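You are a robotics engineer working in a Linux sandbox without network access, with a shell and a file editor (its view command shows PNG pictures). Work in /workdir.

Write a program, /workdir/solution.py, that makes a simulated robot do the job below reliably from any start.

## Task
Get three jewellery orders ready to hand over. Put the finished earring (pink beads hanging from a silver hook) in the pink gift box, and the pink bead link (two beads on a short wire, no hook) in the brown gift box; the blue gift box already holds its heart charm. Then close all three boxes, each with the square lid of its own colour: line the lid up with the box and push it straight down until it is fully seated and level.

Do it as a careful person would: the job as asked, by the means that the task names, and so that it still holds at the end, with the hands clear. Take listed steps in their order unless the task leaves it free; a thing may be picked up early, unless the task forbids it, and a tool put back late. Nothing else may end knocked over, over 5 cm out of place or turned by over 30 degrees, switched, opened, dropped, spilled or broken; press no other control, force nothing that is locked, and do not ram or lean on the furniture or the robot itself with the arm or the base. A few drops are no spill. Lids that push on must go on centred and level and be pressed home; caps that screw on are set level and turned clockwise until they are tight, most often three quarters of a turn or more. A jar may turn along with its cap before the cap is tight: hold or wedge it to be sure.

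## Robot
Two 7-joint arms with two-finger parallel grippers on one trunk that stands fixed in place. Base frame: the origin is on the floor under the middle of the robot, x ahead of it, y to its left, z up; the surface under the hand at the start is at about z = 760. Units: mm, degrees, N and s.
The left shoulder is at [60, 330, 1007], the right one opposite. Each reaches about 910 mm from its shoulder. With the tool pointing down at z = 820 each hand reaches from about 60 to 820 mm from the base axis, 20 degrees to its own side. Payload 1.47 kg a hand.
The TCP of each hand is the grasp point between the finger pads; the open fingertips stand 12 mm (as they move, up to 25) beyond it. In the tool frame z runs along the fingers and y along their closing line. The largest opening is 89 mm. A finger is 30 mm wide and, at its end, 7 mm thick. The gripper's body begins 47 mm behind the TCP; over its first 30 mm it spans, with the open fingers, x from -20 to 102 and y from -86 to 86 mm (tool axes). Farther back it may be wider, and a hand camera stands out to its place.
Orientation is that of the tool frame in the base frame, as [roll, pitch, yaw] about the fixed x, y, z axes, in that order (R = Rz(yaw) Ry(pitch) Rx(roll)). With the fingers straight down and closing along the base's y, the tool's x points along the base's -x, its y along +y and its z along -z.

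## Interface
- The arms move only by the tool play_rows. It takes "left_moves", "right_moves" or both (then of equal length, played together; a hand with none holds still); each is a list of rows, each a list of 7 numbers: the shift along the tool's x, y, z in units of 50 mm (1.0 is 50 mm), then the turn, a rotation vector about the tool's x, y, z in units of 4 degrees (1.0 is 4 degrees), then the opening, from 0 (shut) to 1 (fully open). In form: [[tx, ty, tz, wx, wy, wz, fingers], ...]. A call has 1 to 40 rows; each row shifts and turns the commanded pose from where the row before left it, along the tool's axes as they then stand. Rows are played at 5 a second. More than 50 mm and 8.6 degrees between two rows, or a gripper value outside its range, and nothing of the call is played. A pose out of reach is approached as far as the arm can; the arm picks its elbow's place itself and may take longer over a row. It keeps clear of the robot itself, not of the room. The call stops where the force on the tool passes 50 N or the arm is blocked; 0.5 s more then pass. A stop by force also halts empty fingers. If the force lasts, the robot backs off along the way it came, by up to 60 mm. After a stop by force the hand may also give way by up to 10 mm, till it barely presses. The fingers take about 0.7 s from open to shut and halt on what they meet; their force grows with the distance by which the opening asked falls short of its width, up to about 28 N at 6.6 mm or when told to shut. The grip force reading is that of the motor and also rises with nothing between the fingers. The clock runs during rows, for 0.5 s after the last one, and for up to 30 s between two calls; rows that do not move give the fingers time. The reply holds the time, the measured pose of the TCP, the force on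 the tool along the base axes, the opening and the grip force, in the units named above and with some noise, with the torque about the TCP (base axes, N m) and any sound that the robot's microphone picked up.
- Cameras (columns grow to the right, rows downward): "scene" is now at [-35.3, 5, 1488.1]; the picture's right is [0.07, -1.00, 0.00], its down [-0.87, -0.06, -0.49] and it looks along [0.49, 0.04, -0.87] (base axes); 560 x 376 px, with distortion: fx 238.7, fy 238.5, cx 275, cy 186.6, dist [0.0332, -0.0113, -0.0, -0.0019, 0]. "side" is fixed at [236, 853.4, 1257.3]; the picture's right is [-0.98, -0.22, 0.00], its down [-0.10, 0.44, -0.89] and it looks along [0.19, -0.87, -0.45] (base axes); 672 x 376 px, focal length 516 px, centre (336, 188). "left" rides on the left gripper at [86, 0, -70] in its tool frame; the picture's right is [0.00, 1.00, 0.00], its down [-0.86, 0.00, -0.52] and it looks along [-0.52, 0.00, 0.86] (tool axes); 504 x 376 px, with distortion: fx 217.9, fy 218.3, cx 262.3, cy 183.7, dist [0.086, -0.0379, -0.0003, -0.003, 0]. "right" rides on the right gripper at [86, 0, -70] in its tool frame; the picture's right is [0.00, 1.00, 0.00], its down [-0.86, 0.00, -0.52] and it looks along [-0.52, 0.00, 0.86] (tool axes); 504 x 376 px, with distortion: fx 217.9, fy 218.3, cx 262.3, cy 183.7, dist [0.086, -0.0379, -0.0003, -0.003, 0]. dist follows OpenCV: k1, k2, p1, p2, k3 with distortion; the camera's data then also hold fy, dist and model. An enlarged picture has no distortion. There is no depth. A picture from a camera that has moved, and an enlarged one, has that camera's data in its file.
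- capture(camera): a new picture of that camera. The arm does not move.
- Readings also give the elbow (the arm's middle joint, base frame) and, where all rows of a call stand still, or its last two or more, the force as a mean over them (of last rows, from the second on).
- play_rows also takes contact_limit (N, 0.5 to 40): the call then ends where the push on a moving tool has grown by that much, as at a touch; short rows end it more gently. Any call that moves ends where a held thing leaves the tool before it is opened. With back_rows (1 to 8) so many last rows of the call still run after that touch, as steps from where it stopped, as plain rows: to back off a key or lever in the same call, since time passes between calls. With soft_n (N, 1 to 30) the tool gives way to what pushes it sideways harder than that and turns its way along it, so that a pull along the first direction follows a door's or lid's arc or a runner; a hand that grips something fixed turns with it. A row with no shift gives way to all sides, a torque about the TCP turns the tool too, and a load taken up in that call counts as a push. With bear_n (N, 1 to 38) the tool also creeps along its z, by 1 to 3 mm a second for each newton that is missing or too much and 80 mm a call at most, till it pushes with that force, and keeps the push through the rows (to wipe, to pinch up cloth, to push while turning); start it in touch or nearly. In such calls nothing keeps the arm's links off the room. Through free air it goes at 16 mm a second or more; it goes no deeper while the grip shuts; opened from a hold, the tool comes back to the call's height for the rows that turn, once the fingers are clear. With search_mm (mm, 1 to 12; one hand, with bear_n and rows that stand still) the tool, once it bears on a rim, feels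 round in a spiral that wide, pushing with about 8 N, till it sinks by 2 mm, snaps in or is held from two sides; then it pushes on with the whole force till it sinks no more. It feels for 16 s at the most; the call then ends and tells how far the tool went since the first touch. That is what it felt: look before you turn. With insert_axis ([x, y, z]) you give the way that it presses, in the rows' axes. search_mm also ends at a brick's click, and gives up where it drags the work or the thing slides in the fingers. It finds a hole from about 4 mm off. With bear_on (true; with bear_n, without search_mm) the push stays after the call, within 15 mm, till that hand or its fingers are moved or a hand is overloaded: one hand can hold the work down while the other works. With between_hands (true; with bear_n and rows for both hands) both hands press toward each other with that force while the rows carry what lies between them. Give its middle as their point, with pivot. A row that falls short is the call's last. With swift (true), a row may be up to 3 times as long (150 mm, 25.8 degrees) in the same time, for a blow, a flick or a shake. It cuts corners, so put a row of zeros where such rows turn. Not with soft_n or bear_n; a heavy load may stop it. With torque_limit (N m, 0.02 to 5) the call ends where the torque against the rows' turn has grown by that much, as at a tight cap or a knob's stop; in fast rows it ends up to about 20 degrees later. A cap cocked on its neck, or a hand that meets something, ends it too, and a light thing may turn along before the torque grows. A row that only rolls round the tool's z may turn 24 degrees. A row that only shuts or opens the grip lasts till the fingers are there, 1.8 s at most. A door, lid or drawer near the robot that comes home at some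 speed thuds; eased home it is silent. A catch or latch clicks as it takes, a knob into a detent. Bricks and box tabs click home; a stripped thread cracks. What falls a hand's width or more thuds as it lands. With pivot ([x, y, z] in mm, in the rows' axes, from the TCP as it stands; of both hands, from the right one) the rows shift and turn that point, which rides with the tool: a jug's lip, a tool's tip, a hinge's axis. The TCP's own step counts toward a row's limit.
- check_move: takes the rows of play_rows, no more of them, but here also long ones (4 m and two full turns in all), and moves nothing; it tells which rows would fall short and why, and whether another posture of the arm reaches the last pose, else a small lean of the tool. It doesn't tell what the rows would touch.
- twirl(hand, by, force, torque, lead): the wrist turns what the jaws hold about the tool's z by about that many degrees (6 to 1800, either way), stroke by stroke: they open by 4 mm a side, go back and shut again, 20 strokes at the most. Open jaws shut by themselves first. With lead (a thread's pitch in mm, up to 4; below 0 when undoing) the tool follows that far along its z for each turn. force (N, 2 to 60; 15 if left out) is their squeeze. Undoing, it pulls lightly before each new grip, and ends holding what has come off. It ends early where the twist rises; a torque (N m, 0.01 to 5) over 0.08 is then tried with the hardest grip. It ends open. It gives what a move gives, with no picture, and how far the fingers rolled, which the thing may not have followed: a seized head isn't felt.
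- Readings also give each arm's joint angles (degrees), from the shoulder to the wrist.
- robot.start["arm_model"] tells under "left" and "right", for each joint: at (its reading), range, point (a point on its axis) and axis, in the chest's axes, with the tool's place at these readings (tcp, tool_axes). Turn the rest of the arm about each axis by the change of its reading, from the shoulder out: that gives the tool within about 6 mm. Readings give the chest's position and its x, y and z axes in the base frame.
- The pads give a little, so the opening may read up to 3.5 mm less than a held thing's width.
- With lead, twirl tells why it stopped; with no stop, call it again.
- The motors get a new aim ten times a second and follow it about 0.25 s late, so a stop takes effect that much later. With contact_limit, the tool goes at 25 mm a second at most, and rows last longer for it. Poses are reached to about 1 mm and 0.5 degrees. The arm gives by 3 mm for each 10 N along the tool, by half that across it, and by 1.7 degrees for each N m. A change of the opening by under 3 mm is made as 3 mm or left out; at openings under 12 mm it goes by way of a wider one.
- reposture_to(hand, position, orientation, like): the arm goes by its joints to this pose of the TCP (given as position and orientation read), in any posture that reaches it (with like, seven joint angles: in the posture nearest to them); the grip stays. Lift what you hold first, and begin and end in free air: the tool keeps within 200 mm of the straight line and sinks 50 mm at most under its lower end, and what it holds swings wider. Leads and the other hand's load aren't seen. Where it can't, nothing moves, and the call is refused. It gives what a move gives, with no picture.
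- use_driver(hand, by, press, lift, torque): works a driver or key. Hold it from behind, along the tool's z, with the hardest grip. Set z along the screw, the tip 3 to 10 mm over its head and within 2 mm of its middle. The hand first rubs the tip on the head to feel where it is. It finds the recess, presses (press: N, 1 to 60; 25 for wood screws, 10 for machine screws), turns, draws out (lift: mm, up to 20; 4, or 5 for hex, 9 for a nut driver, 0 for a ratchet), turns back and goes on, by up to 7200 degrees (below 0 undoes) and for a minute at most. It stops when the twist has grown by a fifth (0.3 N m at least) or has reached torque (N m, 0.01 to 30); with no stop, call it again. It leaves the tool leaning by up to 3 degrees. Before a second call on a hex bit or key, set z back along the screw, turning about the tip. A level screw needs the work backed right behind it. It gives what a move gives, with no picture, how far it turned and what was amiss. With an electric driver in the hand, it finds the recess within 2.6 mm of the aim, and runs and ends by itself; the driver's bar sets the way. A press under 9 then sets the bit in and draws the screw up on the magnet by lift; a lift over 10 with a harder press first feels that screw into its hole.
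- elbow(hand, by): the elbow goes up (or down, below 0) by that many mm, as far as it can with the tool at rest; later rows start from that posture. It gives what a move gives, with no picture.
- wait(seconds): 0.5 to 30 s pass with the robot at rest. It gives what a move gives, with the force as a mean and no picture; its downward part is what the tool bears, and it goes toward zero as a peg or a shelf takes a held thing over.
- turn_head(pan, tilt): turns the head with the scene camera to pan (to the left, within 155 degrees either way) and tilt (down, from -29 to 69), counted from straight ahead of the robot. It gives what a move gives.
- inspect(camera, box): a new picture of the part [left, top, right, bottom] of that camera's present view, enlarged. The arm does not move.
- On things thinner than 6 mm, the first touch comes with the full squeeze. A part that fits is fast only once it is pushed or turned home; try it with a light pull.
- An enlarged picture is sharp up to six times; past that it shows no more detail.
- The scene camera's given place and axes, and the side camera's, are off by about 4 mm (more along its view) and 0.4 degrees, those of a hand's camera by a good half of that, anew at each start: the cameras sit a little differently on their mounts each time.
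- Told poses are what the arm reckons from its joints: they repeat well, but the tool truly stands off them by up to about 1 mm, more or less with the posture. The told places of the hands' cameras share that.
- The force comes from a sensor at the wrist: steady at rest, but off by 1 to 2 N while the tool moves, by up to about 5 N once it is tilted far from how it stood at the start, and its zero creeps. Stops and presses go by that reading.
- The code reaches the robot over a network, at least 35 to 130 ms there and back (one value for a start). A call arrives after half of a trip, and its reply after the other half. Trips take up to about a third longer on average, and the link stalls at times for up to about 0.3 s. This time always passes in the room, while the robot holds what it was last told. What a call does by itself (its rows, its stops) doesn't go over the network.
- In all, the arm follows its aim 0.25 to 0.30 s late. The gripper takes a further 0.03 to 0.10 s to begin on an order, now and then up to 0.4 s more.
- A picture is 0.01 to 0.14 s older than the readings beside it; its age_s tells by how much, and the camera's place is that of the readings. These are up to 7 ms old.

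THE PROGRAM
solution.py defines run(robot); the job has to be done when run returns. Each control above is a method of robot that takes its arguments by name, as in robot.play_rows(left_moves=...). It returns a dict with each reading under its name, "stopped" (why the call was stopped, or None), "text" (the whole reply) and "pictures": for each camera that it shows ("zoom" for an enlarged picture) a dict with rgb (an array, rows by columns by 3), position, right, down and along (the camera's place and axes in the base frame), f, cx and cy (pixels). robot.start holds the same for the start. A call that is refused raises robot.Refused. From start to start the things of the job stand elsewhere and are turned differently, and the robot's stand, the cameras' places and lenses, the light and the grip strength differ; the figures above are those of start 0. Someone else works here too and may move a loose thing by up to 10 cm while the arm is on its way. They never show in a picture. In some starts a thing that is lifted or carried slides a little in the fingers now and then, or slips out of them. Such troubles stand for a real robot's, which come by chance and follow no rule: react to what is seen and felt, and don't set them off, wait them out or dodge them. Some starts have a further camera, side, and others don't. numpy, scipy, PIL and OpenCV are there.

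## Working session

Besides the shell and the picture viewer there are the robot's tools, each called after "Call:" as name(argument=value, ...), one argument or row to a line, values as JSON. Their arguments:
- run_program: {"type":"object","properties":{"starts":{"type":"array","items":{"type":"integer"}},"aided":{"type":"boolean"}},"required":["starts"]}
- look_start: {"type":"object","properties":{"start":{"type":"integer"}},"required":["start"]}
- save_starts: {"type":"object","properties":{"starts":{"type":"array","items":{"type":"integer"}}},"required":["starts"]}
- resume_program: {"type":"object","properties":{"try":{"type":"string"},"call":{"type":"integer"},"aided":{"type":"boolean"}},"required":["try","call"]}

Start 0 reads:
clock: 0.0
left_position: [430.4, 169.3, 1061.7]
left_orientation: [180.0, -0.1, -180.0]
left_force: [0.0, 0.0, 0.0]
left_torque: [0.0, 0.0, 0.0]
left_opening: 88.7
left_grasp_force: 0.0
left_joint angles: [39.5, -15.1, -14.0, 116.6, -3.7, 78.2, -153.3]
left_elbow: [47.0, 357.1, 1303.0]
right_position: [426.0, -181.3, 1043.6]
right_orientation: [-180.0, 0.1, 179.9]
right_force: [0.0, 0.0, 0.0]
right_torque: [0.0, 0.0, 0.0]
right_opening: 88.7
right_grasp_force: 0.1
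right_joint angles: [83.4, -28.1, -49.7, 120.3, -21.4, 79.5, -138.6]
right_elbow: [87.0, -441.9, 1281.9]
chest position: [-0.0, -0.1, 1007.0]
chest axes: [[1.0, -0.0002, 0.0], [0.0002, 1.0, 0.0], [0.0, 0.0, 1.0]]
head pan, tilt: [4.3, 60.4]
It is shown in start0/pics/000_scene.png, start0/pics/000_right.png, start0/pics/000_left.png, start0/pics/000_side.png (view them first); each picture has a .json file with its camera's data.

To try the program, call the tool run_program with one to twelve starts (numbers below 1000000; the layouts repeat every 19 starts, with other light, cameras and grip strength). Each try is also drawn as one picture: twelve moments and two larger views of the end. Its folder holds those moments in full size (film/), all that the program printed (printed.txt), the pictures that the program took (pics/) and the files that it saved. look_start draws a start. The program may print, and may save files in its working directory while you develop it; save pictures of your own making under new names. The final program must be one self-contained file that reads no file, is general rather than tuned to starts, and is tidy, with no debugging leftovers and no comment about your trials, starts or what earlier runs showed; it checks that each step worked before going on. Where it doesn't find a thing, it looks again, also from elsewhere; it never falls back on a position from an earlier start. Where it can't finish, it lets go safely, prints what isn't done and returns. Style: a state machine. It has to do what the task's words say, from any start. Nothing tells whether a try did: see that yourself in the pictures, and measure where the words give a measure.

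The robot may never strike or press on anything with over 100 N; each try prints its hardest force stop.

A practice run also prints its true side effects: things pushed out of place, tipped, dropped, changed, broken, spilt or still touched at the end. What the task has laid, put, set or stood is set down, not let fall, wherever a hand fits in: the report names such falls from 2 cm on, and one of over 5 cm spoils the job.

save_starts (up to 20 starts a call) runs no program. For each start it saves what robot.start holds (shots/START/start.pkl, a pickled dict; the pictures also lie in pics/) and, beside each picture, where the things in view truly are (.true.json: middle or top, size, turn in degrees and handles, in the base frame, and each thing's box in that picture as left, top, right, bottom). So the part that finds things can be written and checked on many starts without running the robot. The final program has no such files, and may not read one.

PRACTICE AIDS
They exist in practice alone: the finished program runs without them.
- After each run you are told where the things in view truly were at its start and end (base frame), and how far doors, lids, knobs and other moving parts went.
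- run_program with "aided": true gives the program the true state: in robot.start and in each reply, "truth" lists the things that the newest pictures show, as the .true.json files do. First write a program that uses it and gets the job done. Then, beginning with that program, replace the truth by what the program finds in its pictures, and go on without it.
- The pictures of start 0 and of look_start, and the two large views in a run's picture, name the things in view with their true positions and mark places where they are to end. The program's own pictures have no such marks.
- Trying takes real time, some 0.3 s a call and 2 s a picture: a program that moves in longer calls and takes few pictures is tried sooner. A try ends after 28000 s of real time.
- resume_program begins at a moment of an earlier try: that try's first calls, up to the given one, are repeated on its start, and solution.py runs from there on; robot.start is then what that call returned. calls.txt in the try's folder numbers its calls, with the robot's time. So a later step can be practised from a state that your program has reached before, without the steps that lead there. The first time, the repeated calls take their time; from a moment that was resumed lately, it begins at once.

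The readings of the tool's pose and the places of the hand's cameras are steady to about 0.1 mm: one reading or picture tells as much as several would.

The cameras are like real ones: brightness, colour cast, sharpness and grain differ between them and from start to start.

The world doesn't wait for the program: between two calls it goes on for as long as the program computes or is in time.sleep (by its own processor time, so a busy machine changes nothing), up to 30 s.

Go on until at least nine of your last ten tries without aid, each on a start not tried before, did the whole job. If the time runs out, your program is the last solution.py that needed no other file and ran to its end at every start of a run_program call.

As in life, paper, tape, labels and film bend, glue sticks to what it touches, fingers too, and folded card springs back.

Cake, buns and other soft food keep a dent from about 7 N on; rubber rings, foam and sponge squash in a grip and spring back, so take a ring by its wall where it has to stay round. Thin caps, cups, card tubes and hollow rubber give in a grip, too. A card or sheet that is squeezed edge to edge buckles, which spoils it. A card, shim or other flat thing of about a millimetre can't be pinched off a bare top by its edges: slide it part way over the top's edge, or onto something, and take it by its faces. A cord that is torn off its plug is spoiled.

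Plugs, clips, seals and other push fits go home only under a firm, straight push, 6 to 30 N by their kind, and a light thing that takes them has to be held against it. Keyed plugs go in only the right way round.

```bash
cd /workdir; ls -laR . | head -50; cat start0/pics/*.json; nproc; python3 -c "import cv2, scipy, numpy; print(cv2.__version__, scipy.__version__, numpy.__version__)"
```

```text
.:
total 16
drwxr-xr-x  4 agent agent 4096 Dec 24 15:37 .
drwxr-xr-x 22 root  root  4096 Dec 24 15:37 ..
drwxr-xr-x  2 agent agent 4096 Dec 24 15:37 pics
drwxr-xr-x  3 agent agent 4096 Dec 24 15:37 start0

./pics:
total 8
drwxr-xr-x 2 agent agent 4096 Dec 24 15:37 .
drwxr-xr-x 4 agent agent 4096 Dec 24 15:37 ..

./start0:
total 12
drwxr-xr-x 3 agent agent 4096 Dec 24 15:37 .
drwxr-xr-x 4 agent agent 4096 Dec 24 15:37 ..
drwxr-xr-x 2 agent agent 4096 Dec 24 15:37 pics

./start0/pics:
total 1192
drwxr-xr-x 2 agent agent   4096 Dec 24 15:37 .
drwxr-xr-x 3 agent agent   4096 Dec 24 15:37 ..
-rw-r--r-- 1 agent agent    273 Jan  1  1970 000_left.json
-rw-r--r-- 1 agent agent 299489 Jan  1  1970 000_left.png
-rw-r--r-- 1 agent agent    270 Jan  1  1970 000_right.json
-rw-r--r-- 1 agent agent 271416 Jan  1  1970 000_right.png
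-rw-r--r-- 1 agent agent    270 Jan  1  1970 000_scene.json
-rw-r--r-- 1 agent agent 271370 Jan  1  1970 000_scene.png
-rw-r--r-- 1 agent agent    195 Jan  1  1970 000_side.json
-rw-r--r-- 1 agent agent 342569 Jan  1  1970 000_side.png
{"position": [345.1, 169.6, 1131.9], "right": [0.0002, 1.0, -0.0003], "down": [0.8563, -0.0001, 0.5165], "along": [0.5165, -0.0004, -0.8563], "f": 217.9, "cx": 262.3, "cy": 183.7, "fy": 218.3, "dist": [0.086, -0.0379, -0.0003, -0.003, 0], "model": "radial", "age_s": 0.042}{"position": [339.9, -180.5, 1113.1], "right": [0.0005, 1.0, 0.0003], "down": [0.8552, -0.0006, 0.5182], "along": [0.5182, -0.0, -0.8552], "f": 217.9, "cx": 262.3, "cy": 183.7, "fy": 218.3, "dist": [0.086, -0.0379, -0.0003, -0.003, 0], "model": "radial", "age_s": 0.033}{"position": [-35.3, 5.0, 1488.1], "right": [0.0745, -0.9972, 0.0], "down": [-0.8668, -0.0648, -0.4944], "along": [0.493, 0.0369, -0.8692], "f": 238.7, "cx": 275.0, "cy": 186.6, "fy": 238.5, "dist": [0.0332, -0.0113, -0.0, -0.0019, 0], "model": "radial", "age_s": 0.041}{"position": [236.0, 853.4, 1257.3], "right": [-0.9764, -0.2159, 0.0], "down": [-0.0975, 0.441, -0.8922], "along": [0.1927, -0.8712, -0.4516], "f": 516.1, "cx": 336.0, "cy": 188.0, "age_s": 0.04}2
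4.12.0 1.16.1 2.3.5
```

View /workdir/start0/pics/000_scene.png

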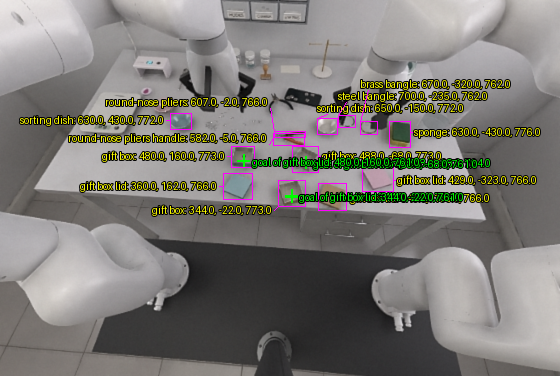

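View /workdir/start0/pics/000_right.png

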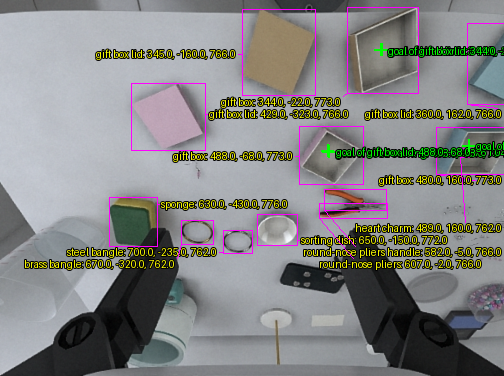

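View /workdir/start0/pics/000_left.png

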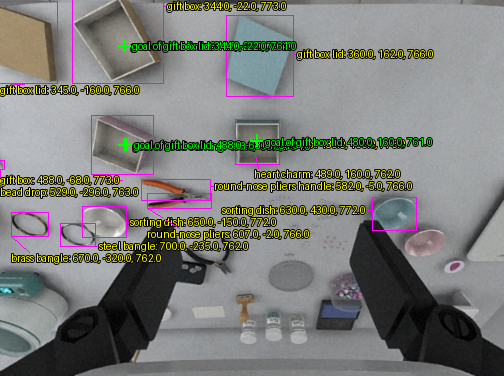

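View /workdir/start0/pics/000_side.png

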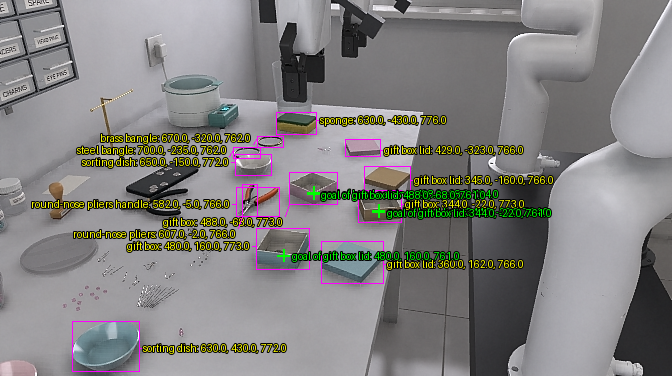

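Call:
save_starts(
  starts=[0,1,2,3,4,5,6,7,8,9,10,11,12,13,14,15,16,17,18],
)

```text
shots/0: start.pkl, pics/000_scene.true.json, pics/000_right.true.json, pics/000_left.true.json, pics/000_side.true.json
shots/1: start.pkl, pics/000_scene.true.json, pics/000_right.true.json, pics/000_left.true.json, pics/000_side.true.json
shots/2: start.pkl, pics/000_scene.true.json, pics/000_right.true.json, pics/000_left.true.json, pics/000_side.true.json
shots/3: start.pkl, pics/000_scene.true.json, pics/000_right.true.json, pics/000_left.true.json, pics/000_side.true.json
shots/4: start.pkl, pics/000_scene.true.json, pics/000_right.true.json, pics/000_left.true.json, pics/000_side.true.json
shots/5: start.pkl, pics/000_scene.true.json, pics/000_right.true.json, pics/000_left.true.json, pics/000_side.true.json
shots/6: start.pkl, pics/000_scene.true.json, pics/000_right.true.json, pics/000_left.true.json, pics/000_side.true.json
shots/7: start.pkl, pics/000_scene.true.json, pics/000_right.true.json, pics/000_left.true.json, pics/000_side.true.json
shots/8: start.pkl, pics/000_scene.true.json, pics/000_right.true.json, pics/000_left.true.json, pics/000_side.true.json
shots/9: start.pkl, pics/000_scene.true.json, pics/000_right.true.json, pics/000_left.true.json, pics/000_side.true.json
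shots/10: start.pkl, pics/000_scene.true.json, pics/000_right.true.json, pics/000_left.true.json, pics/000_side.true.json
shots/11: start.pkl, pics/000_scene.true.json, pics/000_right.true.json, pics/000_left.true.json, pics/000_side.true.json
shots/12: start.pkl, pics/000_scene.true.json, pics/000_right.true.json, pics/000_left.true.json, pics/000_side.true.json
shots/13: start.pkl, pics/000_scene.true.json, pics/000_right.true.json, pics/000_left.true.json, pics/000_side.true.json
shots/14: start.pkl, pics/000_scene.true.json, pics/000_right.true.json, pics/000_left.true.json, pics/000_side.true.json
shots/15: start.pkl, pics/000_scene.true.json, pics/000_right.true.json, pics/000_left.true.json, pics/000_side.true.json
shots/16: start.pkl, pics/000_scene.true.json, pics/000_right.true.json, pics/000_left.true.json, pics/000_side.true.json
shots/17: start.pkl, pics/000_scene.true.json, pics/000_right.true.json, pics/000_left.true.json, pics/000_side.true.json
shots/18: start.pkl, pics/000_scene.true.json, pics/000_right.true.json, pics/000_left.true.json, pics/000_side.true.json
```

```bash
cd /workdir; ls shots/0 shots/0/pics; cat shots/0/pics/000_right.true.json; echo; python3 -c "
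import pickle
d=pickle.load(open('shots/0/start.pkl','rb'))
for k,v in d.items():
    if k=='pictures':
        for c,p in v.items(): print(c,{a:(b.shape if a=='rgb' else b) for a,b in p.items()})
    else: print(k,':',v)
"
```

```text
shots/0:
pics
start.pkl

shots/0/pics:
000_left.json
000_left.png
000_left.true.json
000_right.json
000_right.png
000_right.true.json
000_scene.json
000_scene.png
000_scene.true.json
000_side.json
000_side.png
000_side.true.json
{"time_s": 0.0, "things": [{"name": "gift box", "centre": [344.0, -22.0, 773.0], "size": [70.0, 70.0, 26.0], "yaw": -69.0, "tilt": 0, "foot_top_z": [760.0, 786.0], "box": [347, 7, 418, 93]}, {"name": "gift box", "centre": [488.0, -68.0, 773.0], "size": [70.0, 70.0, 26.0], "yaw": 152.0, "tilt": 0, "foot_top_z": [760.0, 786.0], "box": [299, 126, 363, 184]}, {"name": "gift box lid", "centre": [429.0, -323.0, 766.0], "size": [74.0, 74.0, 12.0], "yaw": 111.0, "tilt": 0, "foot_top_z": [760.0, 772.0], "box": [131, 83, 205, 150]}, {"name": "gift box lid", "centre": [345.0, -160.0, 766.0], "size": [74.0, 74.0, 12.0], "yaw": 160.0, "tilt": 0, "foot_top_z": [760.0, 772.0], "box": [242, 9, 315, 95]}, {"name": "gift box lid", "centre": [360.0, 162.0, 766.0], "size": [74.0, 74.0, 12.0], "yaw": 70.0, "tilt": 0, "foot_top_z": [760.0, 772.0], "box": [467, 23, 528, 104]}, {"name": "gift box", "centre": [480.0, 160.0, 773.0], "size": [70.0, 70.0, 26.0], "yaw": -90.0, "tilt": 0, "foot_top_z": [760.0, 786.0], "box": [436, 127, 514, 174]}, {"name": "heart charm", "centre": [489.0, 160.0, 762.0], "size": [15.0, 17.0, 1.0], "yaw": -90.0, "tilt": 0, "foot_top_z": [761.0, 763.0], "box": [460, 148, 470, 157]}, {"name": "bead drop", "centre": [529.0, -296.0, 763.0], "moves": "turns", "axis": [-0.08, -0.03, 1.0], "pivot": [521.0, -295.0, 762.0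], "now": -60.6, "shut_open": [-125.0, 125.0]}, {"name": "sorting dish", "centre": [650.0, -150.0, 772.0], "size": [80.0, 78.0, 23.0], "yaw": -90.0, "tilt": 0, "foot_top_z": [760.0, 783.0], "box": [257, 214, 297, 245]}, {"name": "round-nose pliers handle", "centre": [582.0, -5.0, 766.0], "moves": "turns", "axis": [0.0, 0.0, 1.0], "pivot": [597.0, 25.0, 766.0], "now": -0.0, "shut_open": [0.0, 15.0], "box": [324, 189, 386, 210]}, {"name": "round-nose pliers", "centre": [607.0, -2.0, 766.0], "size": [129.0, 33.0, 12.0], "yaw": -90.0, "tilt": 0, "foot_top_z": [760.0, 772.0], "box": [319, 203, 387, 218]}, {"name": "steel bangle", "centre": [700.0, -235.0, 762.0], "size": [68.0, 68.0, 6.0], "yaw": -90.0, "tilt": 0, "foot_top_z": [759.0, 765.0], "box": [223, 230, 252, 253]}, {"name": "brass bangle", "centre": [670.0, -320.0, 762.0], "size": [68.0, 68.0, 6.0], "yaw": -90.0, "tilt": 0, "foot_top_z": [759.0, 765.0], "box": [181, 220, 213, 244]}, {"name": "sponge", "centre": [630.0, -430.0, 776.0], "corners": [[679.0, -408.0, 763.0], [591.0, -393.0, 763.0], [581.0, -452.0, 777.0], [669.0, -467.0, 789.0]], "top_z": 792.0, "box": [109, 197, 157, 246]}, {"name": "sorting dish", "centre": [630.0, 430.0, 772.0], "size": [80.0, 78.0, 23.0], "yaw": -90.0, "tilt": 0, "foot_top_z": [760.0, 783.0]}]}
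stopped : None
text : clock: 0.0
left_position: [430.4, 169.3, 1061.7]
left_orientation: [180.0, -0.1, -180.0]
left_force: [0.0, 0.0, 0.0]
left_torque: [0.0, 0.0, 0.0]
left_opening: 88.7
left_grasp_force: 0.0
left_joint angles: [39.5, -15.1, -14.0, 116.6, -3.7, 78.2, -153.3]
left_elbow: [47.0, 357.1, 1303.0]
right_position: [426.0, -181.3, 1043.6]
right_orientation: [-180.0, 0.1, 179.9]
right_force: [0.0, 0.0, 0.0]
right_torque: [0.0, 0.0, 0.0]
right_opening: 88.7
right_grasp_force: 0.1
right_joint angles: [83.4, -28.1, -49.7, 120.3, -21.4, 79.5, -138.6]
right_elbow: [87.0, -441.9, 1281.9]
chest position: [-0.0, -0.1, 1007.0]
chest axes: [[1.0, -0.0002, 0.0], [0.0002, 1.0, 0.0], [0.0, 0.0, 1.0]]
head pan, tilt: [4.3, 60.4]
clock : 0.0
left_position : [430.4, 169.3, 1061.7]
left_orientation : [180.0, -0.1, -180.0]
left_force : [0.0, 0.0, 0.0]
left_torque : [0.0, 0.0, 0.0]
left_opening : 88.7
left_grasp_force : 0.0
left_joint angles : [39.5, -15.1, -14.0, 116.6, -3.7, 78.2, -153.3]
left_elbow : [47.0, 357.1, 1303.0]
right_position : [426.0, -181.3, 1043.6]
right_orientation : [-180.0, 0.1, 179.9]
right_force : [0.0, 0.0, 0.0]
right_torque : [0.0, 0.0, 0.0]
right_opening : 88.7
right_grasp_force : 0.1
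right_joint angles : [83.4, -28.1, -49.7, 120.3, -21.4, 79.5, -138.6]
right_elbow : [87.0, -441.9, 1281.9]
chest position : [-0.0, -0.1, 1007.0]
chest axes : [[1.0, -0.0002, 0.0], [0.0002, 1.0, 0.0], [0.0, 0.0, 1.0]]
head pan, tilt : [4.3, 60.4]
scene {'position': array([ -35.3,    5. , 1488.1]), 'right': array([ 0.0745, -0.9972,  0.    ]), 'down': array([-0.8668, -0.0648, -0.4944]), 'along': array([ 0.493 ,  0.0369, -0.8692]), 'f': 238.7, 'cx': 275.0, 'cy': 186.6, 'fy': 238.5, 'dist': array([ 0.0332, -0.0113, -0.    , -0.0019,  0.    ]), 'model': 'radial', 'age_s': 0.041, 'rgb': (376, 560, 3)}
right {'position': array([ 339.9, -180.5, 1113.1]), 'right': array([5.e-04, 1.e+00, 3.e-04]), 'down': array([ 8.552e-01, -6.000e-04,  5.182e-01]), 'along': array([ 0.5182, -0.    , -0.8552]), 'f': 217.9, 'cx': 262.3, 'cy': 183.7, 'fy': 218.3, 'dist': array([ 0.086 , -0.0379, -0.0003, -0.003 ,  0.    ]), 'model': 'radial', 'age_s': 0.033, 'rgb': (376, 504, 3)}
left {'position': array([ 345.1,  169.6, 1131.9]), 'right': array([ 2.e-04,  1.e+00, -3.e-04]), 'down': array([ 8.563e-01, -1.000e-04,  5.165e-01]), 'along': array([ 5.165e-01, -4.000e-04, -8.563e-01]), 'f': 217.9, 'cx': 262.3, 'cy': 183.7, 'fy': 218.3, 'dist': array([ 0.086 , -0.0379, -0.0003, -0.003 ,  0.    ]), 'model': 'radial', 'age_s': 0.042, 'rgb': (376, 504, 3)}
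side {'position': array([ 236. ,  853.4, 1257.3]), 'right': array([-0.9764, -0.2159,  0.    ]), 'down': array([-0.0975,  0.441 , -0.8922]), 'along': array([ 0.1927, -0.8712, -0.4516]), 'f': 516.1, 'cx': 336.0, 'cy': 188.0, 'age_s': 0.04, 'rgb': (376, 672, 3)}
arm_model : {'left': {'at': [39.54, -15.11, -14.0, 116.55, -3.69, 78.22, -153.26], 'range': [[-175.0, 175.0], [-116.0, 118.0], [-175.0, 175.0], [-3.0, 181.0], [-175.0, 175.0], [-95.0, 178.0], [-175.0, 175.0]], 'point': [[60.0, 330.0, 0.0], [60.0, 330.0, 0.0], [1.1, 378.6, 282.9], [47.1, 357.1, 296.1], [362.8, 203.5, 301.5], [362.8, 203.5, 301.5], [430.6, 169.3, 204.5]], 'axis': [[0.0, 0.0, -1.0], [0.6366, 0.7712, 0.0], [0.2011, -0.166, -0.9654], [0.4376, 0.897, -0.0631], [-0.8739, 0.4407, 0.2052], [0.4503, 0.8929, -0.0001], [0.001, -0.0004, 1.0]], 'slides': [False, False, False, False, False, False, False], 'tcp': [430.4, 169.4, 54.7], 'tool_axes': [[-1.0, 0.0003, 0.001], [0.0003, 1.0, 0.0004], [-0.001, 0.0004, -1.0]]}, 'right': {'at': [83.39, -28.06, -49.66, 120.27, -21.4, 79.45, -138.58], 'range': [[-175.0, 175.0], [-116.0, 118.0], [-175.0, 175.0], [-3.0, 181.0], [-175.0, 175.0], [-95.0, 178.0], [-175.0, 175.0]], 'point': [[60.0, -330.0, 0.0], [60.0, -330.0, 0.0], [44.1, -466.9, 258.6], [87.3, -441.7, 274.5], [368.6, -231.7, 283.3], [368.6, -231.7, 283.3], [425.8, -181.4, 186.4]], 'axis': [[0.0, 0.0, 1.0], [-0.9934, 0.1151, 0.0], [-0.0541, -0.4673, 0.8824], [-0.5657, 0.7426, 0.3586], [0.738, 0.6499, -0.1818], [-0.6609, 0.7504, -0.0002], [0.0012, 0.0007, -1.0]], 'slides': [False, False, False, False, False, False, False], 'tcp': [425.9, -181.3, 36.6], 'tool_axes': [[-1.0, 0.0008, -0.0012], [0.0008, 1.0, 0.0007], [0.0012, 0.0007, -1.0]]}}
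```

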